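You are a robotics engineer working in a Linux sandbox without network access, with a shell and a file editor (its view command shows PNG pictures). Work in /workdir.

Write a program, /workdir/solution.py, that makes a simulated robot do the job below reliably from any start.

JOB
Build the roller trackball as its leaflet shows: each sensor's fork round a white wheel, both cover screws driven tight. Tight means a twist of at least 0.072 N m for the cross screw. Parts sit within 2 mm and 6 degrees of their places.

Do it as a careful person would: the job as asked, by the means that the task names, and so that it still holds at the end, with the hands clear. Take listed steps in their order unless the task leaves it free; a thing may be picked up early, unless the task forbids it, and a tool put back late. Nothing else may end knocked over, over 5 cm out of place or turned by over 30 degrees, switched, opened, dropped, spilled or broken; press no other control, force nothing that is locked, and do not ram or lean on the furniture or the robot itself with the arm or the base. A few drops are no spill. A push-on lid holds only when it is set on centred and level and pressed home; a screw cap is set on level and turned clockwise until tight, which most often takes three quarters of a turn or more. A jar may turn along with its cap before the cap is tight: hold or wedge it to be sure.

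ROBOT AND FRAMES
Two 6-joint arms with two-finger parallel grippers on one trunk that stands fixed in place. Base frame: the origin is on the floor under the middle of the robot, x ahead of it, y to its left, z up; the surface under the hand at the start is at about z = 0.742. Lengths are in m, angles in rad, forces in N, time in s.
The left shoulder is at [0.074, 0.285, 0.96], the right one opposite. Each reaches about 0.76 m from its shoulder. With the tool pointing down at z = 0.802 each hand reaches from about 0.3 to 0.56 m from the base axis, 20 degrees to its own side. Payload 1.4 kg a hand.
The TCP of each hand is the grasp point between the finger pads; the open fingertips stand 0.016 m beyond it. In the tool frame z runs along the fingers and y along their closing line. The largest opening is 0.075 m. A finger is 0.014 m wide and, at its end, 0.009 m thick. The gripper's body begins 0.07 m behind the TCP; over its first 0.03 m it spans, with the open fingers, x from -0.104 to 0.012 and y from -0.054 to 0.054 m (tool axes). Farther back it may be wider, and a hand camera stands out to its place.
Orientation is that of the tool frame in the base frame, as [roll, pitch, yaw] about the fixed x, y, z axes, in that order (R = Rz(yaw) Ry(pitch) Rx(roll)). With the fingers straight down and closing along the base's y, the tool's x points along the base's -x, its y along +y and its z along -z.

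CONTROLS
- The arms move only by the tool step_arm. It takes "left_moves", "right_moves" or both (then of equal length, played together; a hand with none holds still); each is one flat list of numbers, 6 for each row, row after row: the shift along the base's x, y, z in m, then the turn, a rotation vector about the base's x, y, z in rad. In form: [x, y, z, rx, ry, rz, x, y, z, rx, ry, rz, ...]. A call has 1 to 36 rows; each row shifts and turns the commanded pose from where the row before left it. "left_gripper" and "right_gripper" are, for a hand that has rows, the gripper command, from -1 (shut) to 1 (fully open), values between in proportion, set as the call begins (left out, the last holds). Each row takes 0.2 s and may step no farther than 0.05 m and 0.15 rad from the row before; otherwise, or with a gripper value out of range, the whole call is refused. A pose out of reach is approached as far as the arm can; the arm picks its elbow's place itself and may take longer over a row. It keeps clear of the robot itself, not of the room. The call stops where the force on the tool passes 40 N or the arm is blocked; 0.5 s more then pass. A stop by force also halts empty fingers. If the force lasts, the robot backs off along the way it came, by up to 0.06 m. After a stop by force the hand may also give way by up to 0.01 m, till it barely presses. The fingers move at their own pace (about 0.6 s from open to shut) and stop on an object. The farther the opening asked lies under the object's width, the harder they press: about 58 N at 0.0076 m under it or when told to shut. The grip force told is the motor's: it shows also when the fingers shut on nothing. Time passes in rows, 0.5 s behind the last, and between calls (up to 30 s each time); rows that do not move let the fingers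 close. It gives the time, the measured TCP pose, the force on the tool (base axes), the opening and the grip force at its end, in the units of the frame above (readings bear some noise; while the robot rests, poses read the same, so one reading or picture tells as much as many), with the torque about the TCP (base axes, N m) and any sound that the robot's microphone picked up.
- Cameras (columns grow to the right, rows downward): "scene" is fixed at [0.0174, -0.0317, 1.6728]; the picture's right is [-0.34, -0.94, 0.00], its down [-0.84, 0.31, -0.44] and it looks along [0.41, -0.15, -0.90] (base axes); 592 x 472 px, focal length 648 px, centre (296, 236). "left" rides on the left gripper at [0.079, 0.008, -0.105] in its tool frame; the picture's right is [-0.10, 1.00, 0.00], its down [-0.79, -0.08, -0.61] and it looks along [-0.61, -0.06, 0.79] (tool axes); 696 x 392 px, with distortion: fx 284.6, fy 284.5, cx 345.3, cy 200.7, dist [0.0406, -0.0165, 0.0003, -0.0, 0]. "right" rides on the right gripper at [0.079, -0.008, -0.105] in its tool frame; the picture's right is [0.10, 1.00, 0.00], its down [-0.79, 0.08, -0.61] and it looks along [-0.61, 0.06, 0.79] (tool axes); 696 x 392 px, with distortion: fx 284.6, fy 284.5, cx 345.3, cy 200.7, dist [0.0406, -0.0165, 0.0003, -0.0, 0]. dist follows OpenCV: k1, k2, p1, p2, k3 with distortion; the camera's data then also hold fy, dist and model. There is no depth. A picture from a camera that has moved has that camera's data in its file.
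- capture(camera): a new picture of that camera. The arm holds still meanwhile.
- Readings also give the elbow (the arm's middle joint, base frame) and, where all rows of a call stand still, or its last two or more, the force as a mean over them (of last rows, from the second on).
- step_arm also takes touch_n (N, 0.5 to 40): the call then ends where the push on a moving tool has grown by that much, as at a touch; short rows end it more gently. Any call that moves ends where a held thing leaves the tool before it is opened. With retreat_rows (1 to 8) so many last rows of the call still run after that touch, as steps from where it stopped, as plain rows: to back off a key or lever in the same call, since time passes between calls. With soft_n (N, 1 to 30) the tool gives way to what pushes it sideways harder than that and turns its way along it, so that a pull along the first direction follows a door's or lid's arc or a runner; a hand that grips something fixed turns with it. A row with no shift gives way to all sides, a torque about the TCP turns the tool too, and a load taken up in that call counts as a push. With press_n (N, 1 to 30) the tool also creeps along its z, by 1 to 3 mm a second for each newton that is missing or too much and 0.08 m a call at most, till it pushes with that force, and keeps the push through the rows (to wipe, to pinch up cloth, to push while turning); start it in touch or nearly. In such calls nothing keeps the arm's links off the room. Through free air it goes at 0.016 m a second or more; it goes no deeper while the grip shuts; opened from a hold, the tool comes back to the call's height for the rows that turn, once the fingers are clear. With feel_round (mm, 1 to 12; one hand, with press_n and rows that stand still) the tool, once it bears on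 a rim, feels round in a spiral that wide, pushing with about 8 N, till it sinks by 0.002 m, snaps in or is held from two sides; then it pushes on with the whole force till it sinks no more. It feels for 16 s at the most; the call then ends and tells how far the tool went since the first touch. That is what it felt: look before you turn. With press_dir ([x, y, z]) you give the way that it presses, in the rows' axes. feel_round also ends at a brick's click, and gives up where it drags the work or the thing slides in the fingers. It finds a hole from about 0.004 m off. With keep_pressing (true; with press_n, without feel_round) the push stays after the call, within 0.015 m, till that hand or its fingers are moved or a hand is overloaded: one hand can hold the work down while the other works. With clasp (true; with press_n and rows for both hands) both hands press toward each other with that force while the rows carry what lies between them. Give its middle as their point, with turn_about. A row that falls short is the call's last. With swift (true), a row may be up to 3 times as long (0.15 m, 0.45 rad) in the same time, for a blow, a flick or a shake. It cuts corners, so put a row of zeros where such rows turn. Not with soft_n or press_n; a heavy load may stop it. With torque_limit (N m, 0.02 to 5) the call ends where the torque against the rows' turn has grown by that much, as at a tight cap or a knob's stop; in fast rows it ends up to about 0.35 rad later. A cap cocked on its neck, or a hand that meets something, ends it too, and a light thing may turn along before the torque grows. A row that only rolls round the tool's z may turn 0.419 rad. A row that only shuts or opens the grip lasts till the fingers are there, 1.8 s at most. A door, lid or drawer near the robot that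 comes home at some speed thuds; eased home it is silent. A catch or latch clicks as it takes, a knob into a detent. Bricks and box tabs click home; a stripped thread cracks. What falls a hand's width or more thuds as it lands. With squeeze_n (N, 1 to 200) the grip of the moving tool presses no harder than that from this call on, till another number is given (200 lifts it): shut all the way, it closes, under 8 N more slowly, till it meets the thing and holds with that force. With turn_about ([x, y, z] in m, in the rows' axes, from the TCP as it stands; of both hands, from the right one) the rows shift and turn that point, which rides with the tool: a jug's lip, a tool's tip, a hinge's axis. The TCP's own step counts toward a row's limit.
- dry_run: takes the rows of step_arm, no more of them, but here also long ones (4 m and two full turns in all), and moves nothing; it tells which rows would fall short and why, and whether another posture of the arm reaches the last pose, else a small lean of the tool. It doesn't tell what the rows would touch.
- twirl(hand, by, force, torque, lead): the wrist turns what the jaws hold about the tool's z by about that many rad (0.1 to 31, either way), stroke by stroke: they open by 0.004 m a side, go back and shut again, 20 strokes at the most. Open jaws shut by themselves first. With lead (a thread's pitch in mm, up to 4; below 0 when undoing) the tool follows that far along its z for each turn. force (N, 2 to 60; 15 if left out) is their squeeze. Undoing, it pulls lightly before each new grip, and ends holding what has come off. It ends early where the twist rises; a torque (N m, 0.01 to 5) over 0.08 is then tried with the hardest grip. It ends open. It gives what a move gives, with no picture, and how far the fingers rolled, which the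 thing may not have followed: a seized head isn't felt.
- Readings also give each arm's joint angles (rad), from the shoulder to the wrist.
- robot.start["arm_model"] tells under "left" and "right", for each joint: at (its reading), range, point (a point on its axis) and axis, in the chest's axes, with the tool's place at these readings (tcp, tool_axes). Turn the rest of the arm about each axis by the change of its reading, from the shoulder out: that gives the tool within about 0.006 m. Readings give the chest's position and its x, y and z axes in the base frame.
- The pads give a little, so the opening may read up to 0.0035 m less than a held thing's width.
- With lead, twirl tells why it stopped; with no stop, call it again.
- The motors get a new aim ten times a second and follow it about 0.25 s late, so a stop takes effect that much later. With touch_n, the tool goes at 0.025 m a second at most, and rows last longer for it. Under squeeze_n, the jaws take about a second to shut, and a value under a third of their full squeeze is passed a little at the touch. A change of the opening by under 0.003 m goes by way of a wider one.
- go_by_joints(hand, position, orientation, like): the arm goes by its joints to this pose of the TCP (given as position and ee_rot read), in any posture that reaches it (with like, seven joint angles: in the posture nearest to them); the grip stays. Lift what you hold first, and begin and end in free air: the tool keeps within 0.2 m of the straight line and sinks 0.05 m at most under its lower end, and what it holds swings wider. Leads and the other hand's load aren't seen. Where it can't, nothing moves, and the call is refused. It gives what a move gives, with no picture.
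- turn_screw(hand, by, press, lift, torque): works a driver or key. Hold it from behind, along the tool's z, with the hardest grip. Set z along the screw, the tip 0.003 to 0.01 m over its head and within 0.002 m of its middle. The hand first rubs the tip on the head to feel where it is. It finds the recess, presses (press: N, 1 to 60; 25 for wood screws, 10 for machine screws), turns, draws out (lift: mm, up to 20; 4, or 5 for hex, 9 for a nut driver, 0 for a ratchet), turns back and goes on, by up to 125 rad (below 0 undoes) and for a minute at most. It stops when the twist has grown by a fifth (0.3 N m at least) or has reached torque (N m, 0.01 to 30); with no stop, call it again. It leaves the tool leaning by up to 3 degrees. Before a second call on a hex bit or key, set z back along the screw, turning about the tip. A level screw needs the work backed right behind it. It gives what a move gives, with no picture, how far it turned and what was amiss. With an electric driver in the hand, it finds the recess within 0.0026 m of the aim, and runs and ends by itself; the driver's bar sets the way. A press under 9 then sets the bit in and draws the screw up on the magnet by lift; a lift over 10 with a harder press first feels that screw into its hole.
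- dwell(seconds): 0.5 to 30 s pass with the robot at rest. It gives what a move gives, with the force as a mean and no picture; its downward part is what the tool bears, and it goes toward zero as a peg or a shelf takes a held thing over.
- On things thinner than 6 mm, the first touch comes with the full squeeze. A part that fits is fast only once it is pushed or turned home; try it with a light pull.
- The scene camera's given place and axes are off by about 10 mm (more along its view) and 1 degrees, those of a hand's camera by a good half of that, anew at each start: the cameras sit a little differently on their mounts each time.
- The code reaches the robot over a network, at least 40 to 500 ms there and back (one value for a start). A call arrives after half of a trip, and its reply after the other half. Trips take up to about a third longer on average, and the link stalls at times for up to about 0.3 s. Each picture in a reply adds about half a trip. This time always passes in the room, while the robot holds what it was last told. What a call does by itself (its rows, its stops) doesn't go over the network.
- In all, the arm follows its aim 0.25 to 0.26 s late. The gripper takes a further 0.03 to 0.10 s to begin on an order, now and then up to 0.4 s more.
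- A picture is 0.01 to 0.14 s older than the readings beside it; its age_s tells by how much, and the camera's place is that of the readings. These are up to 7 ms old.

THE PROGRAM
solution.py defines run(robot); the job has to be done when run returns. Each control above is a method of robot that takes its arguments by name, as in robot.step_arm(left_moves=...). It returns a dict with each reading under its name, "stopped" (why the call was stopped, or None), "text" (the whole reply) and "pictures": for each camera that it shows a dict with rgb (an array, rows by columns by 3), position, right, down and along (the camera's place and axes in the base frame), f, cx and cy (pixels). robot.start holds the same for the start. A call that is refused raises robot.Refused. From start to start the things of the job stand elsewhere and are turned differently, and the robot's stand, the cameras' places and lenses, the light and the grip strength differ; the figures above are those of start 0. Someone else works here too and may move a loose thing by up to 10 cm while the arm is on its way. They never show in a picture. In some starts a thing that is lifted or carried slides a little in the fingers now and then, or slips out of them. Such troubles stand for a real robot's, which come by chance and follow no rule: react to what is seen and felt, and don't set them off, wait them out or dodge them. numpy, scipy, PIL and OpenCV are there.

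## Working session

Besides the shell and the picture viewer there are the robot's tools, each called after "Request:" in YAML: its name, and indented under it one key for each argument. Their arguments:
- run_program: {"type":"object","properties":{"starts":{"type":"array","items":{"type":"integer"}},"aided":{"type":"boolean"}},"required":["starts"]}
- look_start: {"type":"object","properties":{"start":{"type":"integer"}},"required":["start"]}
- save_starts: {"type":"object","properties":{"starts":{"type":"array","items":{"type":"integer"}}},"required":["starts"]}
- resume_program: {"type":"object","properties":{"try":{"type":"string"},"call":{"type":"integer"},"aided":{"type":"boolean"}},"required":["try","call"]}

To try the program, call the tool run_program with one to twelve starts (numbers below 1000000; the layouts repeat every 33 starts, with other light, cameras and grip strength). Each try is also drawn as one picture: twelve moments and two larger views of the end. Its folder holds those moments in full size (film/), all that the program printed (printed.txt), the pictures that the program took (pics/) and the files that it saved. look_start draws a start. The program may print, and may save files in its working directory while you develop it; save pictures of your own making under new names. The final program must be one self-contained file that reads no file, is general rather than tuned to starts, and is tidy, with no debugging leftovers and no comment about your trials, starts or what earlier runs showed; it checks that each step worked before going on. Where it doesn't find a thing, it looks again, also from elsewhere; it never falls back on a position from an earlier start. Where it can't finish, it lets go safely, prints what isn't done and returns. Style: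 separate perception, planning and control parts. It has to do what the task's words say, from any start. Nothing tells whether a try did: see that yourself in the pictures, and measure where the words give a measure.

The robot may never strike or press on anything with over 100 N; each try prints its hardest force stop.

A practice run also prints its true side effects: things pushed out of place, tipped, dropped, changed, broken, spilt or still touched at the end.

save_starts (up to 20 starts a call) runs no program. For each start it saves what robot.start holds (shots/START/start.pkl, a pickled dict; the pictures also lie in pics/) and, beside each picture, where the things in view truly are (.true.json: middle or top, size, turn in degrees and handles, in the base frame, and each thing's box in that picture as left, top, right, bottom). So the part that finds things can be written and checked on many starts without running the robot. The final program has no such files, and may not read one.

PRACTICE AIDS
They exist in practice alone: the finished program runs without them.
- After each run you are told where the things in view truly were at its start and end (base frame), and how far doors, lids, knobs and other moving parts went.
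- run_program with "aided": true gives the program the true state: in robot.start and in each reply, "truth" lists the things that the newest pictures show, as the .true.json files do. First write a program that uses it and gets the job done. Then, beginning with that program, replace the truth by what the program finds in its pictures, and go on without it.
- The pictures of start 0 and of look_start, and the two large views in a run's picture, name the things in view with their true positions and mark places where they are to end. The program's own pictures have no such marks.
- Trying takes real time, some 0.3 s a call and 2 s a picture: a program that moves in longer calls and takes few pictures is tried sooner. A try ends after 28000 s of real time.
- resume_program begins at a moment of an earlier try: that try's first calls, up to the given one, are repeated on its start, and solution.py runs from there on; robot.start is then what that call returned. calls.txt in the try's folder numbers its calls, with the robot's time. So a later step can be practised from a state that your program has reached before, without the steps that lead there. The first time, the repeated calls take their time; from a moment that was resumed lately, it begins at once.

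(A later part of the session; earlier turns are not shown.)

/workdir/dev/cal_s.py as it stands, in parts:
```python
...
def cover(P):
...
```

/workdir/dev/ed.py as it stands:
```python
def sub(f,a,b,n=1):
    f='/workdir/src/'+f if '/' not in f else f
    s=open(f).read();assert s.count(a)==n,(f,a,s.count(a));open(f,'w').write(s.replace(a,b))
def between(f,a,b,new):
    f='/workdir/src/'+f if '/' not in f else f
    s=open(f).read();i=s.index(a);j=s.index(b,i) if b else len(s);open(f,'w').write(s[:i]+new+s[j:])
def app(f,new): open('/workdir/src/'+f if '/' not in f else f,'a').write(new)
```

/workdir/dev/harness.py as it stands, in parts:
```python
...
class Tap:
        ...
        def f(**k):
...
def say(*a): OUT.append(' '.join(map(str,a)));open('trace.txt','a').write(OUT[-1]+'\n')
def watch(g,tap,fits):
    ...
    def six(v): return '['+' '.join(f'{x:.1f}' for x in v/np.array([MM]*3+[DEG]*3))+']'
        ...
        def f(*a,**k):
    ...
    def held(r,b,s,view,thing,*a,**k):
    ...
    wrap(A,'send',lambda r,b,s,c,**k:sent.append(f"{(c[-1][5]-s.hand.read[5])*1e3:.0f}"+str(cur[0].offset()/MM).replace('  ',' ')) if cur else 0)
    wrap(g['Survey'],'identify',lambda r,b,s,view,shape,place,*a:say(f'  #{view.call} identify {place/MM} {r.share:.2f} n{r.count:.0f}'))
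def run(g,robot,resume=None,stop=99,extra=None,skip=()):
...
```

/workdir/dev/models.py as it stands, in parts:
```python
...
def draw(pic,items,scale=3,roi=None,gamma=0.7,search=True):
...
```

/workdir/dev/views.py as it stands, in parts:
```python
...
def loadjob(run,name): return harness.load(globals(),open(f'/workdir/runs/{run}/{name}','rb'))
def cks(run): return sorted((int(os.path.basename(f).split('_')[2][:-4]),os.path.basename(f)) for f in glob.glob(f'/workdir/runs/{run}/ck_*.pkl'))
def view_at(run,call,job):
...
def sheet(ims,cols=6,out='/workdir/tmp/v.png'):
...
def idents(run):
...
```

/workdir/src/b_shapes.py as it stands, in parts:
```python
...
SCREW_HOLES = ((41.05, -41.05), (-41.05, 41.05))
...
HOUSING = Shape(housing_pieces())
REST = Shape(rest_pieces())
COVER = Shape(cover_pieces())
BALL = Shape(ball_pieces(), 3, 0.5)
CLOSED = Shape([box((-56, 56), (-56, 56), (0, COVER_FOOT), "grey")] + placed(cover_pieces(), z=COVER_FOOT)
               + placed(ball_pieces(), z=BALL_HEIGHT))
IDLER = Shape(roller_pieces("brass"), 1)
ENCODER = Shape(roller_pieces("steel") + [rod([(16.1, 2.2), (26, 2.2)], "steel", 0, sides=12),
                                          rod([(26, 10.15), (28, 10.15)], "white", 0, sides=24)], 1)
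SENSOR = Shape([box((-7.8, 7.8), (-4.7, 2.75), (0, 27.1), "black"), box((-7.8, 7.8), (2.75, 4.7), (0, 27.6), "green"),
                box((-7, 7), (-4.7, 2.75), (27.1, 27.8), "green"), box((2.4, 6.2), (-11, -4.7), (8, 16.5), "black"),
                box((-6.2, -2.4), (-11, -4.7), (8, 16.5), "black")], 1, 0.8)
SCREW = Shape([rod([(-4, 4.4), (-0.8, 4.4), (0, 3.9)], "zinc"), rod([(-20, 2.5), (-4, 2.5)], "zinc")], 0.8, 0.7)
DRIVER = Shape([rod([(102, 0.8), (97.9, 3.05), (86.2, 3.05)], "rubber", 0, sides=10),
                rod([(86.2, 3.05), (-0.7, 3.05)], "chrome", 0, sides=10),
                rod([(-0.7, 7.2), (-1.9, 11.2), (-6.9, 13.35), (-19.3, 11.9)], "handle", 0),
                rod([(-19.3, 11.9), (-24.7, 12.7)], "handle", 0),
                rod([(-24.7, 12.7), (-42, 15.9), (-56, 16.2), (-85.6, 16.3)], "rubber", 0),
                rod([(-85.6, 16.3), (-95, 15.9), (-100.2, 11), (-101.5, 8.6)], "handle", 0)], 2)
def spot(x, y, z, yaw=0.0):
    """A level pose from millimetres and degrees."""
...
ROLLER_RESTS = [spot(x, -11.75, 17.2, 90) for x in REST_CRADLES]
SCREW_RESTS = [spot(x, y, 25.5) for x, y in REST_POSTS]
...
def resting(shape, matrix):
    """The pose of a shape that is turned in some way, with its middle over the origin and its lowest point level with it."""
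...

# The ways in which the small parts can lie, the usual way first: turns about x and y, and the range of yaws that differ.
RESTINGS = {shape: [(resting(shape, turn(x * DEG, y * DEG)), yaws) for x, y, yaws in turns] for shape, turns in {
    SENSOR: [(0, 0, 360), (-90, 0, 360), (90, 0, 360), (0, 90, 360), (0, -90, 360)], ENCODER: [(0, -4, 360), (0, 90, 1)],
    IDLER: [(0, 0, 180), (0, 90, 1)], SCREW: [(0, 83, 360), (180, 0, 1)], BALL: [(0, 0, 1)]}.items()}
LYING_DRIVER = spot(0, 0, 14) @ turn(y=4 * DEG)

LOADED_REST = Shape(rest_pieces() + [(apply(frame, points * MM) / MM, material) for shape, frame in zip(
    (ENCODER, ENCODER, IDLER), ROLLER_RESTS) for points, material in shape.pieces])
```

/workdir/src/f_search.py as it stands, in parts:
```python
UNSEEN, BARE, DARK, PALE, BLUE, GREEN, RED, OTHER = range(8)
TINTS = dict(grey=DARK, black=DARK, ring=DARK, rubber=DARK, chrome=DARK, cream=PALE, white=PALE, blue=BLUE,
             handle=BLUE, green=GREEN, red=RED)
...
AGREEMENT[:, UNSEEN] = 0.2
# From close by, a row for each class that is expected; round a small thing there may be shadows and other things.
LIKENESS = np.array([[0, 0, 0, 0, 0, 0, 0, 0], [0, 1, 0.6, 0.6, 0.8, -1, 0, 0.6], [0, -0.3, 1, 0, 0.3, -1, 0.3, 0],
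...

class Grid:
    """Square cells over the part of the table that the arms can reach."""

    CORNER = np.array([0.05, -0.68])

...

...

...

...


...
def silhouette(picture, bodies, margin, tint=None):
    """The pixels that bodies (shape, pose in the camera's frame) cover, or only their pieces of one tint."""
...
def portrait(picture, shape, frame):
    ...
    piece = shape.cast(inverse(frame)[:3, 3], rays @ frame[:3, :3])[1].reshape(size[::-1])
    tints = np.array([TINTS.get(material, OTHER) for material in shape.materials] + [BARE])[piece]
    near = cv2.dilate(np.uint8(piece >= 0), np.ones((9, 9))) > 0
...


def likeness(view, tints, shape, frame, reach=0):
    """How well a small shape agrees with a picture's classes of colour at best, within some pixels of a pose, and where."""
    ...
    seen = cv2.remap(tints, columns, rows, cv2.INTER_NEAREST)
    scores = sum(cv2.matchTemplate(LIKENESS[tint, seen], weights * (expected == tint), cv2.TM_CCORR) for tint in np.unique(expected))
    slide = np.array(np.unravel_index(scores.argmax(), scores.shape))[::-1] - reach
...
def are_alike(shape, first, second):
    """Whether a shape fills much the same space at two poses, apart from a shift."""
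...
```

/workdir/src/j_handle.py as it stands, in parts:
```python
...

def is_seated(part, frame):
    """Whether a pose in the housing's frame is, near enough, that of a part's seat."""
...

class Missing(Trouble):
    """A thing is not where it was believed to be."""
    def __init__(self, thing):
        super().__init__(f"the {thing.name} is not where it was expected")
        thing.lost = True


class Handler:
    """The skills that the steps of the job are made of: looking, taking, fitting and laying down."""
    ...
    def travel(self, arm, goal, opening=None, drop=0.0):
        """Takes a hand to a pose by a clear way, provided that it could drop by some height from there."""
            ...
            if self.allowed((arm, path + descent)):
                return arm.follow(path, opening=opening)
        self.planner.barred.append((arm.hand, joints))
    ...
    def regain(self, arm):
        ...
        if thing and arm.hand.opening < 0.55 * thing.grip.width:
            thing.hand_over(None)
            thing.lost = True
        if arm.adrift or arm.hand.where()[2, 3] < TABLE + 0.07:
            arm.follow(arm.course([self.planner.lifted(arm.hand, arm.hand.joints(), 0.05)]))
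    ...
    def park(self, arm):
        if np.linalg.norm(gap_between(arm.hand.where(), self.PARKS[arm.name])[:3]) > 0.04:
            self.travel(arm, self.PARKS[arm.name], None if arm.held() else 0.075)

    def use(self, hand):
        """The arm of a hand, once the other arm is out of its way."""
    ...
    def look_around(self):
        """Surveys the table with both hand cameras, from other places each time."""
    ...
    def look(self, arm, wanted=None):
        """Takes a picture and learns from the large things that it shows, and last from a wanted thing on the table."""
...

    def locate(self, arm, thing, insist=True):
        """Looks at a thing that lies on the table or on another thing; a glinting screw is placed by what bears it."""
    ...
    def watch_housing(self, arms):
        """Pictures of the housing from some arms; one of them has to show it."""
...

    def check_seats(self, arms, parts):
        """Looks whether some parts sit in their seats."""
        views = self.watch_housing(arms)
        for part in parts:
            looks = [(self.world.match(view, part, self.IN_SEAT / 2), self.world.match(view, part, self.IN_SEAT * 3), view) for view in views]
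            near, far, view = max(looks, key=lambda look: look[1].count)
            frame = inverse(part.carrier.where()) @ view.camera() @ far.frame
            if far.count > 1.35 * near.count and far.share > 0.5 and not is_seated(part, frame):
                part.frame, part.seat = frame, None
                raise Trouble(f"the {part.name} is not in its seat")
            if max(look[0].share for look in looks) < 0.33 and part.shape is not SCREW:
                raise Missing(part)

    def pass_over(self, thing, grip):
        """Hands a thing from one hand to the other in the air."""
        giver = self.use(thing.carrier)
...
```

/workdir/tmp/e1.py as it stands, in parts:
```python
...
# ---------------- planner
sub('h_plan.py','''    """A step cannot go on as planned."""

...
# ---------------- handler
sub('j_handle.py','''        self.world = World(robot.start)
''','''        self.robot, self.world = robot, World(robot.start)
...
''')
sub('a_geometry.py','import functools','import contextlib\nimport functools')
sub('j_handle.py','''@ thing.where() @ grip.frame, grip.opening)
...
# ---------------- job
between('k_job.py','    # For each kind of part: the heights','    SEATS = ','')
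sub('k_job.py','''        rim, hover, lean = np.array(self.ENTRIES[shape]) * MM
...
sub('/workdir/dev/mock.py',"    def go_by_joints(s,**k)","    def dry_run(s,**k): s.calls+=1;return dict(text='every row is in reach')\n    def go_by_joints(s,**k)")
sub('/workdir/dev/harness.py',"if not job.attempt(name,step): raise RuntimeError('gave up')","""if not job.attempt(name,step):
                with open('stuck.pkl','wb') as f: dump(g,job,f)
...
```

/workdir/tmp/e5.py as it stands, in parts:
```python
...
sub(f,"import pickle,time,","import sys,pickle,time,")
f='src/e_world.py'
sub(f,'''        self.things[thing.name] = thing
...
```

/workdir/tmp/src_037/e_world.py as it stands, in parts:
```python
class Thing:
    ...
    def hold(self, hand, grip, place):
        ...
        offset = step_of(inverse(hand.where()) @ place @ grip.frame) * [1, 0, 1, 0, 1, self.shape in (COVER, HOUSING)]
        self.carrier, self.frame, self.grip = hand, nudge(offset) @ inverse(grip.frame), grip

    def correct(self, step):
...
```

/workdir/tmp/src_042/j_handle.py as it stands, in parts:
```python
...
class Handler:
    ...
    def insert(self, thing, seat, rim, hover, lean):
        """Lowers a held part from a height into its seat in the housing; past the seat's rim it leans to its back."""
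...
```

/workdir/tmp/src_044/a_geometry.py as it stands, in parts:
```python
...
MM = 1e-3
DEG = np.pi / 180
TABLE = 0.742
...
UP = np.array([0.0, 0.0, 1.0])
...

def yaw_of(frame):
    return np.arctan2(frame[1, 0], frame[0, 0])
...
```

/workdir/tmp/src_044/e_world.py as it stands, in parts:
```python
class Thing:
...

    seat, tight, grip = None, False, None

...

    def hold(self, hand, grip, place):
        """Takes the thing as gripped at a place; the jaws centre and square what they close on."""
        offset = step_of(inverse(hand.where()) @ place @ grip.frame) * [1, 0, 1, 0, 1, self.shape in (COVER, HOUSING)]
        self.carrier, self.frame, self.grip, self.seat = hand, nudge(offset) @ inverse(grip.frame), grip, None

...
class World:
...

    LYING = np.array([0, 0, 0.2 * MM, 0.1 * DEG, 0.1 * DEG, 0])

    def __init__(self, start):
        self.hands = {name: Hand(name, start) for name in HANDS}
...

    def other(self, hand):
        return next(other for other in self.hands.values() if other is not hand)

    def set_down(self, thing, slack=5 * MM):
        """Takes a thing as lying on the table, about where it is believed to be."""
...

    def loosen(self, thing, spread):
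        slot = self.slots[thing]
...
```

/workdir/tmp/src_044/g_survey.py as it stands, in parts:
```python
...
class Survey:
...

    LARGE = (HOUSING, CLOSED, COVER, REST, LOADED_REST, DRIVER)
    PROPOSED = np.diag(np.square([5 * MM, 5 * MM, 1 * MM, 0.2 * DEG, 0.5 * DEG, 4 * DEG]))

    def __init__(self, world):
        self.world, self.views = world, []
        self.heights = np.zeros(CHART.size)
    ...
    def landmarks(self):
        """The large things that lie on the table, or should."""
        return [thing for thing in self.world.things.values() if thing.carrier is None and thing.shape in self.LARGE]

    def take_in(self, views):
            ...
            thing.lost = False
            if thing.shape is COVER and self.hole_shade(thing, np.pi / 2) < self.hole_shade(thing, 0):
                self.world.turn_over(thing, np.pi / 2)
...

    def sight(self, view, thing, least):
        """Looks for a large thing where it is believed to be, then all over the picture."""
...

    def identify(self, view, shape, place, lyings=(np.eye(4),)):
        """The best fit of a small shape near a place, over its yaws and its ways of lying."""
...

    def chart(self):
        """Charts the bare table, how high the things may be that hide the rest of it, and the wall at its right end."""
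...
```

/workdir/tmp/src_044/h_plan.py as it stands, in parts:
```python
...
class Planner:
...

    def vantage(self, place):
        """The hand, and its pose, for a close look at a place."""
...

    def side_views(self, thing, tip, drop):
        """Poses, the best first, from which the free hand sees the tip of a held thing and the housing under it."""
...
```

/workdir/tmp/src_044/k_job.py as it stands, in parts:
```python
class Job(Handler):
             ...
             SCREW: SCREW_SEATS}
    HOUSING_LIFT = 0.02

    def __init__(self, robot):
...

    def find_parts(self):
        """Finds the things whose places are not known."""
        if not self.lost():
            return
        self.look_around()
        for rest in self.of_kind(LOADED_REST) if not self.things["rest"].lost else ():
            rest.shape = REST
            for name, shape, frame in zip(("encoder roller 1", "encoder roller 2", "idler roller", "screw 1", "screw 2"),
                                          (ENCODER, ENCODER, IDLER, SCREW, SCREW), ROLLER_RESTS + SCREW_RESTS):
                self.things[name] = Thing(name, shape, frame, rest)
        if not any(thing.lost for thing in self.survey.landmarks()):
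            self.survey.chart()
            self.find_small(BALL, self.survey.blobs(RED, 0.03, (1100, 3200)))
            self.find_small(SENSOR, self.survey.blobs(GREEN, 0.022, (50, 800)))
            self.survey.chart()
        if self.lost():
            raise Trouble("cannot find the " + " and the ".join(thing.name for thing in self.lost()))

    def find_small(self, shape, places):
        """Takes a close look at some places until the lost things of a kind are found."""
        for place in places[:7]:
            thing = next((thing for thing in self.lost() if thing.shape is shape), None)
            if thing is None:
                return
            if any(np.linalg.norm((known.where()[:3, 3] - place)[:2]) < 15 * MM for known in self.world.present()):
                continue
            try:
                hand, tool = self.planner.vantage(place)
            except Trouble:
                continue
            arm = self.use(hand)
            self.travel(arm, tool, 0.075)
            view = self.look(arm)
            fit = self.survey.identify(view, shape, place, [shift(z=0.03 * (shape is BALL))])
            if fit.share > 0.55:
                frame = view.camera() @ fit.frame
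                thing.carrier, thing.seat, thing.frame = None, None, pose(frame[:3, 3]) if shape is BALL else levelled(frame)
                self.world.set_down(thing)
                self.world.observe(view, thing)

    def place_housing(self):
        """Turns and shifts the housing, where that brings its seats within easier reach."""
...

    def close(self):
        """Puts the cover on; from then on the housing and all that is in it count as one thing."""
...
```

View /workdir/tmp/v.png

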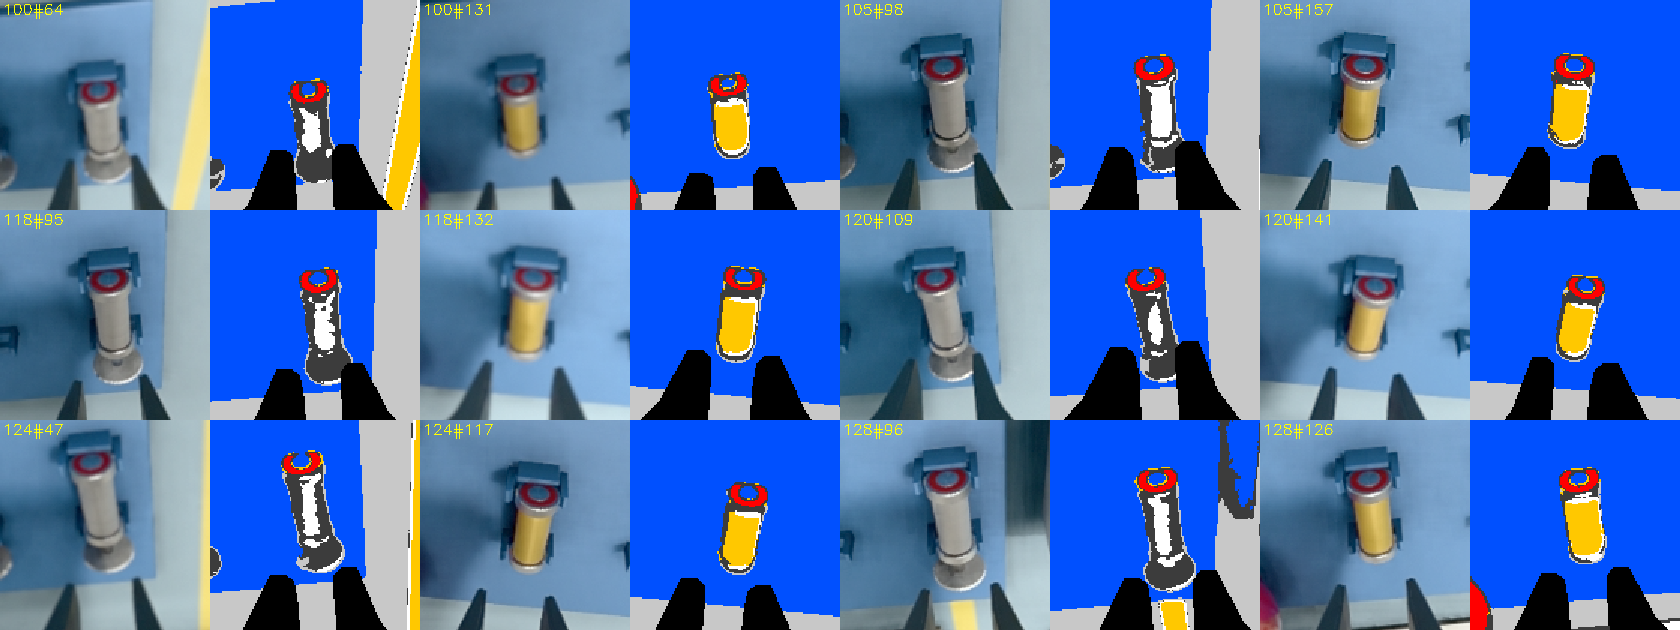

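```bash
cd /workdir && python - <<'E'
import sys;sys.path.insert(0,'dev')
from ed import *
between('f_search.py','# From close by, a row','\n\nclass Grid','''# From close by: how each class that is seen suits the one expected; round a small thing there may be shadows and other things.
CLOSE_TINTS = dict(black=DARK, zinc=DARK, green=GREEN, red=RED, seal=RED)
LIKENESS = {tint: np.float32(row) for tint, row in {
    BARE: (0, 1, 0.6, 0.5, 1, -1, 0, 0.5), DARK: (0, -0.3, 1, 0.3, 0, -1, 0.3, 0), GREEN: (0, -1, -1, -1, -1, 1, -1, 0.3),
    RED: (0, -1, 0.2, -0.3, -1, -1, 1, 0), OTHER: (0, -0.3, 1, 1, -0.5, -1, 0.6, 1)}.items()}
''')
sub('f_search.py','np.array([TINTS.get(material, OTHER) for material in shape.materials] + [BARE])[piece]','np.array([CLOSE_TINTS.get(material, OTHER) for material in shape.materials] + [BARE])[piece]')
sub('f_search.py','LIKENESS[tint, seen]','LIKENESS[tint][seen]')
between('g_survey.py','    def identify(','    def chart(','''    def identify(self, views, shape, place):
        """The likeliest ways in which a small shape lies near a place, the best first, each as a merit and a fit for each view."""
        world, found = self.world, []
        charts = [np.where(silhouette(view.picture, [body for body in world.bodies(view) if body[0] in RESTINGS], 1),
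                           np.uint8(UNSEEN), view.tints) for view in views]
        sketches = [(0.06 * (lying is not RESTINGS[shape][0][0]),
                     [likeness(view, tints, shape, inverse(view.camera()) @ flat(*place[:2], yaw * DEG, floor) @ lying, 70)
                      for view, tints in zip(views, charts)])
                    for floor in [world.floor_at(place)] for lying, yaws in RESTINGS[shape] for yaw in range(0, yaws, 10)]
        tried = []
        for rarity, sketch_ in sorted(sketches, key=lambda entry: entry[0] - np.mean([score for score, _ in entry[1]])):
            if len(tried) < 8 and all(np.linalg.norm(turn_of(inverse(other) @ sketch_[0][1])) > 0.25 for other in tried):
                tried.append(sketch_[0][1])
                fits = [self.settle(view, shape, frame) for view, (_, frame) in zip(views, sketch_)]
                found.append((np.mean([min(likeness(view, tints, shape, fit.frame)[0] + 0.3 * min(fit.share, 1.1), 0.3 + 1.2 * fit.share)
                                       for view, tints, fit in zip(views, charts, fits)]) - rarity, fits))
        return sorted(found, key=lambda entry: -entry[0])

    def settle(self, view, shape, frame):
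        """Fits a small shape that lies on the table, or less surely on another thing, from a pose in the camera's frame."""
        camera = view.camera()
        frame = camera @ frame
        corners = apply(frame, shape.corners)
        floor, sight = self.world.floor_at(corners.mean(0)), corners.mean(0) - camera[:3, 3]
        frame = pose(sight * (floor - corners[:, 2].min()) / sight[2]) @ frame
        spread = in_own_axes(frame, self.ON_TABLE if floor < TABLE + MM else self.ON_THING)
        return self.world.match(view, Thing("unknown", shape, frame), spread, inverse(camera) @ frame)

''')
sub('g_survey.py',"""0.2 * DEG, 0.5 * DEG, 4 * DEG]))
""","""0.2 * DEG, 0.5 * DEG, 4 * DEG]))
    ON_TABLE = np.array([2 * MM, 2 * MM, 2 * MM, 2 * DEG, 2 * DEG, 5 * DEG])
    ON_THING = np.array([4 * MM, 4 * MM, 5 * MM, 10 * DEG, 10 * DEG, 5 * DEG])
""")
sub('a_geometry.py','''def yaw_of(frame):''','''def in_own_axes(frame, spread):
    """The covariance, in a frame's own axes, of deviations that are given along and about the base's axes."""
    back = adjoint(pose(matrix=frame[:3, :3].T))
    return back @ np.diag(np.square(spread)) @ back.T


def yaw_of(frame):''')
sub('e_world.py','''    def other(self, hand):''','''    def floor_at(self, place):
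        """The height of the table, or of the things on it, round a place."""
        eye = np.r_[place[:2], TABLE + 1]
        rays = unit(np.array([(x * MM, y * MM, -1) for x in (-8, 0, 8) for y in (-8, 0, 8)]))
        depths = [thing.shape.cast(apply(inverse(thing.where()), eye), rays @ thing.where()[:3, :3])[0]
                  for thing in self.present() if thing.carrier is None and thing.shape not in RESTINGS]
        return eye[2] - np.median(np.min([np.ones(len(rays)), *depths], 0))

    def other(self, hand):''')
E
cat > tmp/t72.py <<'E'
import sys,time;sys.path.insert(0,'/workdir/dev')
from views import *
for r in sorted(glob.glob('/workdir/runs/043_*')):
    run=os.path.basename(r);job=loadjob(run,cks(run)[1][1]);out=[]
    for t in job.of_kind(SENSOR): t.lost=True
    for c,pl,sh in [x for x in idents(run) if x[1][2]<0.77]:
        if c>100 and len(cks(run))>2:
            job=loadjob(run,[k for k in cks(run) if k[0]<c][-1][1])
            for t in job.of_kind(SENSOR): t.lost=True
        v=view_at(run,c,job);t0=time.time();o=job.survey.identify([v],SENSOR,pl);dt=time.time()-t0
        W=v.camera()@o[0][1][0].frame;T=[t for t in v.truth if 'sensor' in t['name']]
        t=min(T,key=lambda t:np.linalg.norm(np.array(t['centre'][:2])-W[:2,3])) if T else None
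        d=np.linalg.norm(np.array(t['centre'][:2])-W[:2,3])/MM if t else 999
        rival=max([m for m,f in o if not are_alike(SENSOR,f[0].frame,o[0][1][0].frame)]+[0])
        out.append(f"{c}:"+(f"{o[0][0]:.2f}/{rival:.2f} y{wrap(yaw_of(W)-t['yaw']*DEG)/DEG:.0f}" if d<30 else f'neg{o[0][0]:.2f}'))
    print(run[9:],' | '.join(out),f'{dt:.1f}s')
for run in ['043_start100','043_start105','043_start118','043_start120','043_start124','043_start128']:
    tr=open(f'/workdir/runs/{run}/trace.txt').read().split('\n');out=[]
    for nm,k in (('encoder roller 1',2),('idler',3)):
        job=loadjob(run,cks(run)[k][1])
        c=[int(l.split()[0][1:]) for l in tr if f' ins {nm}' in l][0]
        v=view_at(run,c,job);th=[t for t in job.things.values() if t.name.startswith(nm)][0];th.lost=True
        job.world.age(v);job.world.observe(v,job.things['rest'])
        t0=time.time();o=job.survey.identify([v],th.shape,th.where()[:3,3]+[0.01,-0.02,0]);dt=time.time()-t0
        rival=max([m for m,f in o if not are_alike(th.shape,f[0].frame,o[0][1][0].frame)]+[0])
        out.append(f"{nm[:3]} {o[0][0]:.2f}/{rival:.2f} {step_of(inverse(th.where())@v.camera()@o[0][1][0].frame)/np.array([MM]*3+[DEG]*3)} {dt:.1f}s")
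    print(run[9:],' | '.join(out))
E
python tmp/t72.py
```

```text
100 39:1.02/0.77 y1 | 42:1.01/0.74 y-1 2.4s
105 70:1.03/0.91 y4 | 73:1.21/0.96 y-1 | 346:1.03/0.72 y-2 2.1s
108 39:1.09/0.81 y1 | 42:1.11/0.67 y1 2.4s
110 39:1.16/1.08 y0 | 42:1.12/1.03 y-1 | 47:neg0.60 | 83:1.15/0.67 y-1 2.1s
115 41:0.92/0.73 y2 | 46:0.43/0.41 y-145 | 51:neg0.56 | 56:neg0.35 | 90:0.55/0.52 y-73 | 95:neg0.42 | 98:neg0.50 2.2s
116 37:1.16/0.83 y-0 | 40:1.13/0.72 y-1 2.2s
118 39:0.94/0.54 y-3 | 42:1.07/0.78 y-1 | 241:0.84/0.83 y-4 | 278:0.86/0.86 y-4 | 332:0.98/0.86 y3 | 371:0.86/0.85 y-4 | 423:neg0.59 | 488:neg0.51 | 522:neg0.58 | 525:neg0.46 | 530:1.03/0.84 y-1 | 535:neg0.56 | 571:neg0.47 2.1s
120 42:1.02/0.82 y2 | 48:1.03/0.67 y-0 2.1s
121 39:1.09/0.67 y-0 | 42:1.16/0.96 y-2 1.9s
123 39:1.12/0.65 y-2 | 42:1.00/0.71 y-1 | 203:0.87/0.77 y-1 | 248:0.93/0.78 y-1 | 253:neg0.51 | 289:0.93/0.82 y-1 | 292:0.94/0.86 y-2 | 297:neg0.49 | 367:0.85/0.75 y-2 | 372:neg0.43 | 377:neg0.48 | 380:0.95/0.58 y-1 | 383:neg0.44 | 419:0.95/0.79 y-1 | 424:neg0.54 | 460:0.86/0.77 y-1 | 465:neg0.48 1.7s
124 39:1.00/0.72 y-2 | 42:1.16/0.94 y-0 | 480:0.99/0.73 y0 2.1s
128 39:1.18/0.64 y-1 | 42:1.17/0.70 y-1 2.1s
100 enc 0.78/0.47 [ 5.19  0.3  -3.78 -0.83 -1.26 -0.69] 1.0s | idl 0.84/0.51 [ 3.62  0.4  -3.37 -0.1  -1.67 -0.53] 0.8s
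105 enc 0.93/0.57 [-0.15  0.55  0.3   0.14  0.05 -0.36] 1.1s | idl 1.02/0.60 [  -0.93    0.42    0.95   -1.76    1.39 -179.93] 0.6s
118 enc 0.97/0.49 [ 0.6  -0.28 -0.47 -1.11 -0.4  -0.76] 1.5s | idl 0.91/0.51 [ 5.06  0.21 -4.92  2.28 -2.64  0.22] 0.9s
120 enc 0.90/0.61 [ 0.42  0.21 -0.17 -4.77 -0.2  -0.1 ] 1.3s | idl 0.99/0.65 [ 1.38  0.73 -1.21 -3.34 -0.14 -0.06] 0.9s
124 enc 0.83/0.46 [ 1.93  0.23 -1.96 -2.37 -1.72 -0.96] 1.2s | idl 1.00/0.57 [  0.35   0.46  -0.31   0.54   2.93 179.63] 1.0s
128 enc 1.00/0.57 [ 0.86  0.51 -0.84 -0.21 -0.89 -0.89] 1.7s | idl 1.03/0.66 [ 0.66  0.35 -0.6  -2.83  0.01 -0.42] 0.9s
```

```bash
cd /workdir && grep -E "seats|!!" runs/043_start100/trace.txt | cut -c1-260 | head -24; echo; for r in 105 116 120 121 124 128; do echo == $r; grep -E "^!!" runs/043_start$r/trace.txt | cut -c1-150 | head -8; done
```

```text
  seats encoder roller 1: 0.55 n122 | 0.56 n126 | 0.63 n158 | 0.63 n157
  seats encoder roller 2: 0.71 n152 | 0.71 n151 | 0.54 n120 | 0.54 n119
  seats idler roller: 0.52 n105 | 0.53 n109 | 0.60 n145 | 0.61 n145
  seats sensor 1: 0.80 n122 | 0.79 n122 | 0.76 n105 | 0.77 n106
  seats sensor 2: 0.74 n121 | 0.77 n113 | 0.59 n65 | 0.67 n73
  seats sensor 1 sensor 2 encoder roller 1 encoder roller 2 idler roller: 0.45 n180 | 0.50 n517 | 0.65 n130 | 0.65 n148 | 0.64 n136 | 0.68 n138 | 0.55 n124 | 0.60 n146 | 0.46 n67 | 0.55 n111
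!! #254 fit the sensors: the encoder roller 2 is not in its seat
   in fit_sensors > check_seats
  seats encoder roller 2: 0.56 n118 | 0.57 n121 | 0.64 n129 | 0.60 n118
  seats sensor 1 sensor 2 encoder roller 1 encoder roller 2 idler roller: 0.48 n189 | 0.52 n574 | 0.68 n138 | 0.64 n144 | 0.60 n131 | 0.65 n142 | 0.60 n148 | 0.68 n170 | 0.47 n68 | 0.53 n106
!! #293 fit the sensors: the encoder roller 2 is not in its seat
   in fit_sensors > check_seats
  seats encoder roller 2: 0.57 n123 | 0.57 n121 | 0.61 n121 | 0.64 n128
  seats sensor 1 sensor 2 encoder roller 1 encoder roller 2 idler roller: 0.49 n196 | 0.52 n564 | 0.63 n128 | 0.67 n152 | 0.65 n130 | 0.70 n123 | 0.57 n128 | 0.60 n142 | 0.53 n79 | 0.58 n107
!! #327 fit the sensors: the encoder roller 2 is not in its seat
   in fit_sensors > check_seats
  seats encoder roller 2: 0.56 n121 | 0.57 n125 | 0.54 n104 | 0.62 n93
  seats sensor 1 sensor 2 encoder roller 1 encoder roller 2 idler roller: 0.70 n135 | 0.67 n147 | 0.62 n124 | 0.64 n112 | 0.60 n134 | 0.64 n154 | 0.51 n74 | 0.54 n91 | 0.38 n91 | 0.58 n144
!! #367 fit the sensors: the idler roller is not in its seat
   in fit_sensors > check_seats
!! #372 fit the sensors: the idler roller is not where it was expected
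!! #404 fit the sensors: cannot find the idler roller
!! #435 fit the sensors: cannot find the idler roller
!! #466 fit the sensors: cannot find the idler roller

== 105
!! #31 find the parts: cannot find the screwdriver and the ball and the sensor 1 and the sensor 2
!! #296 fit the sensors: the sensor 1 does not go into its seat
!! #311 fit the sensors: the sensor 1 is not where it was expected
== 116
== 120
== 121
!! #53 place the housing: stopped in row 10 (right hand): the held thing left the tool; the commanded pose is now the measured one
== 124
!! #236 fit the sensors: the sensor 1 does not go into its seat
!! #324 fit the sensors: the sensor 1 does not go into its seat
!! #430 fit the sensors: the sensor 1 does not go into its seat
!! #443 fit the sensors: the sensor 1 is not where it was expected
!! #552 fit the sensors: the encoder roller 2 is not where it was expected
!! #583 fit the sensors: cannot find the encoder roller 2
!! #614 fit the sensors: cannot find the encoder roller 2
!! #645 fit the sensors: cannot find the encoder roller 2
== 128
!! #273 put the cover on: the cover is not where it was expected
!! #453 drive the screws tight: the right hand does not see the screwdriver where it is offered
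```

```bash
cd /workdir && python - <<'E'
import sys;sys.path.insert(0,'dev')
from ed import *
between('b_shapes.py','# The ways in which the small parts can lie','LYING_DRIVER =','''# The ways in which the parts can lie, the usual way first: turns about x and y, and the range of yaws that differ.
RESTINGS = {shape: [(resting(shape, turn(x * DEG, y * DEG)), yaws) for x, y, yaws in turns] for shape, turns in {
    SENSOR: [(0, 0, 360), (-90, 0, 360), (90, 0, 360), (0, 90, 360), (0, -90, 360)], ENCODER: [(0, -4, 360)], IDLER: [(0, 0, 180)],
    SCREW: [(0, 83, 360)], BALL: [(0, 0, 1)], COVER: [(0, 0, 90), (10, 0, 360)]}.items()}
''')
app('b_shapes.py','LARGE = (HOUSING, CLOSED, COVER, REST, LOADED_REST, DRIVER)\n')
sub('g_survey.py','    LARGE = (HOUSING, CLOSED, COVER, REST, LOADED_REST, DRIVER)\n','')
sub('g_survey.py','self.LARGE','LARGE')
between('e_world.py','    def floor_at(','    def other(','''    def floor_for(self, thing, place):
        """About how high the table, or what lies on it, would bear a thing at a place."""
        eye, across = np.r_[place[:2], TABLE + 1], np.linspace(-0.4, 0.4, 5) * np.ptp(thing.shape.corners, axis=0).max()
        rays = unit(np.array([(x, y, -1) for x in across for y in across]))
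        depths = [other.shape.cast(apply(inverse(other.where()), eye), rays @ other.where()[:3, :3])[0]
                  for other in self.present() if other.carrier is None and other.shape in LARGE and other is not thing]
        return eye[2] - np.percentile(np.min([np.ones(len(rays)), *depths], 0), 35)

''')
between('e_world.py','    def set_down(','    def loosen(','''    def set_down(self, thing, slack=5 * MM, level=True):
        """Takes a thing as lying about where it is believed to be, level on the table or in some way on other things."""
        thing.hand_over(None)
        thing.lost = False
        spread = np.hypot(self.LYING if level else self.LEANING, [slack, slack, 0, 0, 0, slack * 10])
        self.enrol(thing, in_own_axes(thing.frame, spread))
        if thing.shape is DRIVER:
            self.loosen(thing, [0, 0, 1.5 * MM, 0, 2 * DEG, 0])
        if thing.shape is BALL:
            self.loosen(thing, [0, 0, 3 * MM, 0, 0, 0])

''')
sub('e_world.py','''0.1 * DEG, 0.1 * DEG, 0])
''','''0.1 * DEG, 0.1 * DEG, 0])
    LEANING = np.array([0, 0, 5 * MM, 6 * DEG, 6 * DEG, 0])
''')
sub('e_world.py','''    def hold(self, hand, grip, place):''','''    def lose(self):
        """Notes that the place is only where the thing was last."""
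        self.hand_over(None)
        self.lost = True

    def hold(self, hand, grip, place):''')
between('g_survey.py','    def identify(','    def chart(','''    def recognise(self, views, thing, place, hints):
        """Finds a part near a place in the newest of some close views; returns whether it is not yet sure how it lies."""
        (merit, level, fit), *rivals = self.identify(views, thing, place, hints)
        view, frame = views[-1], views[-1].camera() @ fit.frame
        if merit < 0.7:
            thing.lost = True
            return False
        confirmed = not thing.lost and are_alike(thing.shape, frame, thing.frame)
        if not confirmed:
            thing.frame = levelled(frame, RESTINGS[thing.shape][0][0]) if level else frame
            self.world.set_down(thing, level=level)
        self.world.observe(view, thing, None if confirmed else fit.frame, 0.3)
        return not (confirmed or level or thing.shape is BALL) or any(
            rival > merit - 0.12 and not are_alike(thing.shape, other.frame, fit.frame) for rival, _, other in rivals)

    def identify(self, views, thing, place, hints):
        """The likeliest poses of a part near a place, the best first: merit, whether it lies as usual, and fit in the last view."""
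        shape, floor = thing.shape, self.world.floor_for(thing, place)
        charts = [np.where(silhouette(view.picture, [body for body in self.world.bodies(view, thing) if body[0] not in LARGE], 1),
                           np.uint8(UNSEEN), view.tints) for view in views]

        def sketch_at(frame, reach):
            scores, frames = zip(*(likeness(view, tints, shape, each, reach) for view, tints, each in zip(views, charts, frame)))
            return np.mean(scores), np.array(frames)

        backs = np.array([inverse(view.camera()) for view in views])
        sketches = [(index > 0, *sketch_at(backs @ flat(*place[:2], yaw * DEG, floor) @ lying, 70))
                    for index, (lying, yaws) in enumerate(RESTINGS[shape]) for yaw in range(0, yaws, 10)]
        trials = []
        for rare, score, frames in sorted(sketches, key=lambda entry: 0.06 * entry[0] - entry[1]):
            if len(trials) < 7 and all(np.linalg.norm(turn_of(inverse(trial[2][0]) @ frames[0])) > 0.25 for trial in trials):
                frames, floors = zip(*(self.grounded(view, thing, frame) for view, frame in zip(views, frames)))
                upright = frames[0][:3, :3].T @ backs[0][:3, 2]
                frames = max((sketch_at(np.array(frames) @ turn(*upright * yaw * DEG), 4) for yaw in (0, -2, 2, -4, 4)), key=lambda entry: entry[0])[1]
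                trials.append((rare, not rare and max(floors) < TABLE + MM, frames))
        found = []
        for rare, level, frames in trials + [(False, False, backs @ hint) for hint in hints]:
            merits = []
            for view, tints, frame in zip(views, charts, frames):
                trial = Thing(thing.name, shape, view.camera() @ frame)
                fit = self.world.match(view, trial, in_own_axes(trial.frame, self.LEVEL if level else self.LEANING), frame)
                merits.append(min(likeness(view, tints, shape, fit.frame)[0] + 0.3 * min(fit.share, 1.1), 0.3 + 1.2 * fit.share))
            found.append((np.mean(merits) - 0.06 * rare, level, fit))
        return sorted(found, key=lambda entry: -entry[0])

    def grounded(self, view, thing, frame):
        """A pose in the camera's frame, moved along the line of sight onto what would bear the thing; and the height of that."""
        camera = view.camera()
        corners = apply(camera @ frame, thing.shape.corners)
        floor, sight = self.world.floor_for(thing, corners.mean(0)), corners.mean(0) - camera[:3, 3]
        return pose(sight @ camera[:3, :3] * (floor - corners[:, 2].min()) / sight[2]) @ frame, floor

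''')
sub('g_survey.py','ON_TABLE =','LEVEL =');sub('g_survey.py','ON_THING =','LEANING =')
between('g_survey.py','''            if thing.shape is COVER and self.hole_shade''','    def sight(','''            if thing.shape is COVER:
                self.find_holes(thing, views)

    def find_holes(self, cover, views):
        """Turns the believed cover by a right angle if the views are darker where its holes would then be."""
        around = np.array(list(itertools.product(np.arange(-3, 3.1) * MM, np.arange(-3, 3.1) * MM, [0])))

        def shade(angle):
            holes = apply(cover.where() @ turn(z=angle), np.c_[SCREW_HOLES, (23.1, 23.1)] * MM)
            shades = [view.picture.sample(view.picture.project(apply(inverse(view.camera()), hole + around * scale))[None]).mean(-1)
                      for view in views for hole in holes[view.shows(holes)] for scale in (1, 3)]
            return np.median([near.min() / np.median(wide) for near, wide in zip(shades[::2], shades[1::2])] or [0.7])

        if shade(np.pi / 2) < shade(0):
            self.world.turn_over(cover, np.pi / 2)

''')
between('h_plan.py','    def vantage(','    def side_views(','''    def vantages(self, place):
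        """Hands and their poses, the best first, for close looks at a place from different sides."""
        sights = [(x, z, yaw, pitch) for x in (0, 35, 70) for z in (60, 95, 130) for yaw in range(0, 360, 30)
                  for pitch in (-10, 10, 30)]
        tools = np.array([tool_down(*place, yaw, pitch) @ spot(-x, 0, -z) for x, z, yaw, pitch in sights])
        options = [(cost + z / 25 + x / 70 + 0.5 * (hand.name == "left"), hand, tool) for hand in self.world.hands.values()
                   for cost, tool, (x, z, _, _) in zip(self.ease(hand, tools, 0), tools, sights) if cost < np.inf]
        taken = []
        for _, hand, tool in sorted(options, key=lambda option: option[0]):
            sight = unit((tool @ hand.mount)[:3, 3] - place)
            past_stand = place[0] + sight[0] / sight[2] * (0.87 - place[2]) > min(0.175, place[0])
            if past_stand and all(sight @ other < np.cos(25 * DEG) for other in taken) \\
                    and self.clearance(apply(tool, hand_skin(hand.name, 75))) > 0.9 * self.ROOM:
                taken.append(sight)
                yield hand, tool

''')
sub('j_handle.py','''        thing.lost = True


class Handler''','''        thing.lose()


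class Handler''')
sub('j_handle.py','''            thing.hand_over(None)
            thing.lost = True
''','''            thing.lose()
''')
sub('j_handle.py','return arm.follow(path, opening=opening)','return arm.follow(path, opening=None if arm.held() else opening)')
sub('j_handle.py','None if arm.held() else 0.075)','0.075)',2)
sub('j_handle.py','''    def locate(self, arm, thing, insist=True):''','''    def vantages(self, place, skipped=0):
        """Brings an empty hand to one good pose after another for a close look at a place, and gives its arm each time."""
        for hand, tool in itertools.islice(self.planner.vantages(place), skipped, 8):
            if not self.arms[hand.name].held():
                try:
                    self.travel(self.use(hand), tool, 0.075)
                except Barred:
                    continue
                yield self.arms[hand.name]

    def examine(self, thing, place, hints=()):
        """Looks at a place from up to three sides, until it is clear whether a lost part lies there, and how."""
        views = []
        for arm in self.vantages(place, max(self.surveys - 1, 0) % 2):
            views.append(self.look(arm))
            if not self.survey.recognise(views[-2:], thing, place, hints) or len(views) > 2:
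                break
            place = place if thing.lost else apply(thing.where(), thing.shape.corners).mean(0)
        if thing.shape is COVER and not thing.lost:
            self.survey.find_holes(thing, views)

    def locate(self, arm, thing, insist=True):''')
between('j_handle.py','    def check_seats(','    def pass_over(','''    def check_seats(self, arms, parts):
        """Looks whether some parts sit in their seats; one that does not seem to is taken as lost."""
        views = self.watch_housing(arms)
        for part in parts:
            looks = [(self.world.match(view, part, self.IN_SEAT / 2), self.world.match(view, part, self.IN_SEAT * 3), view) for view in views]
            near, far, view = max(looks, key=lambda look: look[1].count)
            seen, seated = apply(far.frame, part.shape.corners), apply(inverse(view.camera()) @ part.where(), part.shape.corners)
            aside = np.linalg.norm(np.cross(seen - seated, unit(seated)), axis=1).max()
            if far.count > 1.35 * near.count and far.share > 0.5 and aside > 2.5 * MM:
                part.frame = inverse(part.carrier.where()) @ view.camera() @ far.frame
                raise Missing(part)
            if max(look[0].share for look in looks) < 0.33 and part.shape is not SCREW:
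                raise Missing(part)

''')
between('k_job.py','    def find_parts(','    def place_housing(','''    def find_parts(self):
        """Finds the things whose places are not known: first where they were last, then all over the table."""
        for thing in self.lost():
            if thing.shape in RESTINGS and thing.frame[2, 3] > 0:
                self.find_again(thing)
        if not self.lost():
            return
        self.look_around()
        for rest in self.of_kind(LOADED_REST) if not self.things["rest"].lost else ():
            rest.shape = REST
            for name, shape, frame in zip(("encoder roller 1", "encoder roller 2", "idler roller", "screw 1", "screw 2"),
                                          (ENCODER, ENCODER, IDLER, SCREW, SCREW), ROLLER_RESTS + SCREW_RESTS):
                self.things[name] = Thing(name, shape, frame, rest)
        if not any(thing.lost for thing in self.survey.landmarks()):
            self.survey.chart()
            for thing in self.lost():
                self.find_small(thing)
            self.survey.chart()
        if self.lost():
            raise Trouble("cannot find the " + " and the ".join(thing.name for thing in self.lost()))

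    def find_again(self, part):
        """Looks for a part round its last place; it may turn out to be in its seat after all."""
        housing, seat = self.things["housing"], part.seat
        hints = [part.where()] + ([] if seat is None else [housing.where() @ seat])
        self.examine(part, np.r_[part.where()[:2, 3], TABLE + 0.02], hints)
        if part.lost:
            return
        part.seat = None
        if seat is not None and is_seated(part.shape, inverse(housing.where()) @ part.where(), seat):
            part.carrier, part.frame, part.seat, part.confirmed = housing, seat, seat, True

    def find_small(self, part):
        """Takes a close look at the blobs of a part's colour, those near its last place first, until it is found."""
        places = [place for place in self.survey.blobs(*self.BLOBS[part.shape]) if all(
            np.linalg.norm((known.where()[:3, 3] - place)[:2]) > 15 * MM for known in self.world.present() if known.shape not in LARGE)]
        if part.frame[2, 3] > 0:
            places.sort(key=lambda place: np.linalg.norm((part.where()[:3, 3] - place)[:2]) > 0.13)
        for place in places[:6]:
            self.examine(part, place)
            if not part.lost:
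                part.seat = None
                return

''')
sub('k_job.py','''    HOUSING_LIFT = 0.02
''','''    # How the small parts show from high up: class of colour, height over the table, and least and greatest area (square mm).
    BLOBS = {BALL: (RED, 0.03, (1100, 3200)), SENSOR: (GREEN, 0.022, (50, 800)), IDLER: (OTHER, 0.01, (100, 600)),
             ENCODER: (DARK, 0.01, (150, 1200)), SCREW: (DARK, 0.005, (40, 350))}
    HOUSING_LIFT = 0.02
''')
between('k_job.py','''        hand, tool = self.planner.vantage(''','    def close(','''        for arm in itertools.islice(self.vantages(apply(housing.where(), 0.04 * UP)), 1):
            self.check_seats([arm], [part for part in self.things.values() if part.carrier is housing and not part.confirmed])

''')
between('j_handle.py','def is_seated(','class Missing','''def is_seated(shape, frame, seat):
    """Whether a shape at a pose fills, near enough, the space that it does in its seat."""
    return cKDTree(apply(seat, shape.points)).query(apply(frame, shape.corners))[0].max() < 2.8 * MM


''')
sub('e_world.py','seat, tight, grip = None, False, None','seat, grip, confirmed, tight = None, None, False, False')
sub('e_world.py','self.carrier, self.frame, self.grip, self.seat = hand, nudge(offset) @ inverse(grip.frame), grip, None','self.carrier, self.frame, self.grip = hand, nudge(offset) @ inverse(grip.frame), grip\n        self.seat, self.confirmed = None, False')
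sub('/workdir/dev/harness.py',"""wrap(g['Survey'],'identify',lambda r,b,s,view,shape,place,*a:say(f'  #{view.call} identify {place/MM} {r.share:.2f} n{r.count:.0f}'))""",
"""wrap(g['Survey'],'identify',lambda r,b,s,views,thing,place,*a:say(f'  #{views[-1].call} identify {place/MM} {thing.name} x{len(views)} '+' | '.join(f'{m:.2f} {"L" if l else "-"} e{f.share:.2f} '+six(g['step_of'](views[-1].camera()@f.frame)) for m,l,f in r[:2])))""")
E
sed -i 's/o=job.survey.identify(\[v\],SENSOR,pl)/o=job.survey.identify([v],job.things["sensor 1"],pl,[])/; s/o\[0\]\[1\]\[0\]/o[0][2]/g; s/for m,f in o/for m,_,f in o/g; s/f\[0\].frame/f.frame/g; s/identify(\[v\],th.shape,th.where()\[:3,3\]+\[0.01,-0.02,0\])/identify([v],th,th.where()[:3,3]+[0.01,-0.02,0],[])/' tmp/t72.py; python tmp/t72.py
```

```text
100 39:1.03/0.64 y1 | 42:1.01/0.75 y-1 2.9s
105 70:1.02/0.76 y4 | 73:1.21/0.74 y-1 | 346:1.03/0.94 y-2 2.6s
108 39:1.09/0.76 y1 | 42:1.11/0.67 y0 2.4s
110 39:1.16/1.08 y3 | 42:1.12/1.02 y-1 | 47:neg0.52 | 83:1.15/0.66 y-1 2.0s
115 41:0.92/0.58 y2 | 46:neg0.45 | 51:neg0.62 | 56:neg0.49 | 90:0.57/0.48 y-69 | 95:neg0.53 | 98:neg0.58 2.1s
116 37:1.16/0.93 y-1 | 40:1.14/0.74 y-1 1.8s
118 39:0.93/0.53 y-1 | 42:1.06/0.82 y-1 | 241:0.98/0.85 y4 | 278:0.92/0.85 y4 | 332:0.99/0.81 y0 | 371:1.00/0.83 y0 | 423:neg0.59 | 488:neg0.53 | 522:neg0.59 | 525:neg0.46 | 530:0.82/0.77 y179 | 535:neg0.55 | 571:neg0.45 3.4s
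120 42:1.02/0.83 y2 | 48:1.03/0.66 y-0 2.1s
121 39:1.09/0.75 y-0 | 42:1.16/0.78 y-1 2.2s
123 39:1.12/0.59 y-3 | 42:1.00/0.76 y-1 | 203:0.97/0.88 y-4 | 248:1.06/0.88 y-3 | 253:neg0.54 | 289:1.07/0.98 y-3 | 292:0.95/0.85 y-1 | 297:neg0.51 | 367:0.91/0.84 y-1 | 372:neg0.46 | 377:neg0.43 | 380:0.95/0.87 y-1 | 383:neg0.43 | 419:1.06/0.88 y-3 | 424:neg0.49 | 460:0.97/0.76 y-3 | 465:neg0.58 2.8s
124 39:1.03/0.94 y2 | 42:1.15/0.95 y-0 | 480:0.99/0.72 y0 2.9s
128 39:1.18/0.68 y-1 | 42:1.17/0.78 y-1 2.8s
100 enc 0.81/0.56 [ 3.7   0.28 -2.46 -1.17 -0.43 -0.3 ] 1.6s | idl 0.83/0.55 [ 5.28 -0.08 -4.81 -1.1  -1.7  -0.97] 1.3s
105 enc 0.92/0.54 [-0.44  0.54  0.57 -0.11  0.21 -0.24] 1.7s | idl 1.02/0.65 [  -0.69    0.42    0.71   -1.5     1.22 -179.96] 1.1s
118 enc 0.98/0.48 [ 0.04 -0.3   0.17 -1.08  0.19 -0.47] 1.6s | idl 0.91/0.55 [ 5.41  0.22 -5.26  2.21 -2.85  0.11] 1.3s
120 enc 0.90/0.49 [ 1.95 -0.07 -1.58  2.09 -1.   -0.07] 1.5s | idl 0.99/0.64 [  3.34   0.95  -2.92  -1.75  -0.33 179.56] 1.2s
124 enc 0.84/0.45 [ 2.65  0.08 -2.66 -1.97 -2.09 -0.71] 1.6s | idl 1.01/0.62 [  0.54   0.47  -0.48   0.43   3.24 179.6 ] 1.2s
128 enc 1.01/0.56 [ 0.68  0.4  -0.56 -1.03 -0.51 -0.48] 1.5s | idl 1.03/0.57 [ 1.1   0.33 -1.05 -2.32 -0.26 -0.48] 1.2s
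```

```bash
cd /workdir && python - <<'E'
import sys;sys.path.insert(0,'dev')
from ed import *
sub('g_survey.py',"""                fit = self.world.match(view, trial, in_own_axes(trial.frame, self.LEVEL if level else self.LEANING), frame)
""","""                spread = self.world.doubt(view, trial) + in_own_axes(trial.frame, self.LEVEL if level else self.LEANING)
                fit = self.world.match(view, trial, spread, frame)
""")
E
cat > tmp/t74.py <<'E'
import sys,time;sys.path.insert(0,'/workdir/dev')
from views import *
run='043_start118';job=loadjob(run,cks(run)[-1][1])
for t in job.of_kind(SENSOR): t.lost=True
ims=[]
for c,pl,sh in idents(run):
    if c in(530,278):
        v=view_at(run,c,job);o=job.survey.identify([v],job.things['sensor 1'],pl,[])
        for m,l,f in o[:6]:
            print(c,f'{m:.2f}',l,f'{f.share:.2f}',step_of(v.camera()@f.frame)/np.array([MM]*3+[DEG]*3))
            px=v.picture.project(o[0][2].frame[:3,3]).astype(int);ims.append(draw(v.picture,[(SENSOR,f.frame,inverse(v.camera())[:3,2])],3,[px[0]-45,px[1]-35,px[0]+45,px[1]+65]))
sheet(ims,6)
E
python tmp/t74.py
```

```text
278 1.03 True 0.67 [ 586.93 -129.82  740.08   -0.35    0.02    8.03]
278 0.84 True 0.63 [ 584.79 -130.52  741.22   -0.41   -0.2    -0.99]
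278 0.82 True 0.51 [ 582.82 -133.08  742.25    0.25   -0.21  -50.87]
278 0.77 True 0.39 [ 583.68 -132.92  741.85   -0.64   -0.09  -26.52]
278 0.68 True 0.34 [ 583.01 -134.97  742.     -0.65   -1.22  -84.69]
278 0.68 True 0.32 [ 583.77 -130.2   742.49    0.07   -0.62   24.19]
530 0.77 False 0.51 [ 578.29 -126.27  754.43  -89.41    4.1     6.26]
530 0.68 False 0.37 [ 578.84 -126.44  754.09  -91.12    2.06    5.46]
530 0.63 False 0.53 [ 578.12  -99.58  749.68    9.08 -122.09  127.52]
530 0.60 False 0.48 [ 577.75  -99.42  753.65    8.16 -123.05  128.99]
530 0.51 False 0.23 [ 583.97  -99.41  748.45  -17.56 -117.94  123.43]
530 0.49 False 0.21 [ 576.7  -125.61  748.21  -90.55   10.02  -12.91]
```

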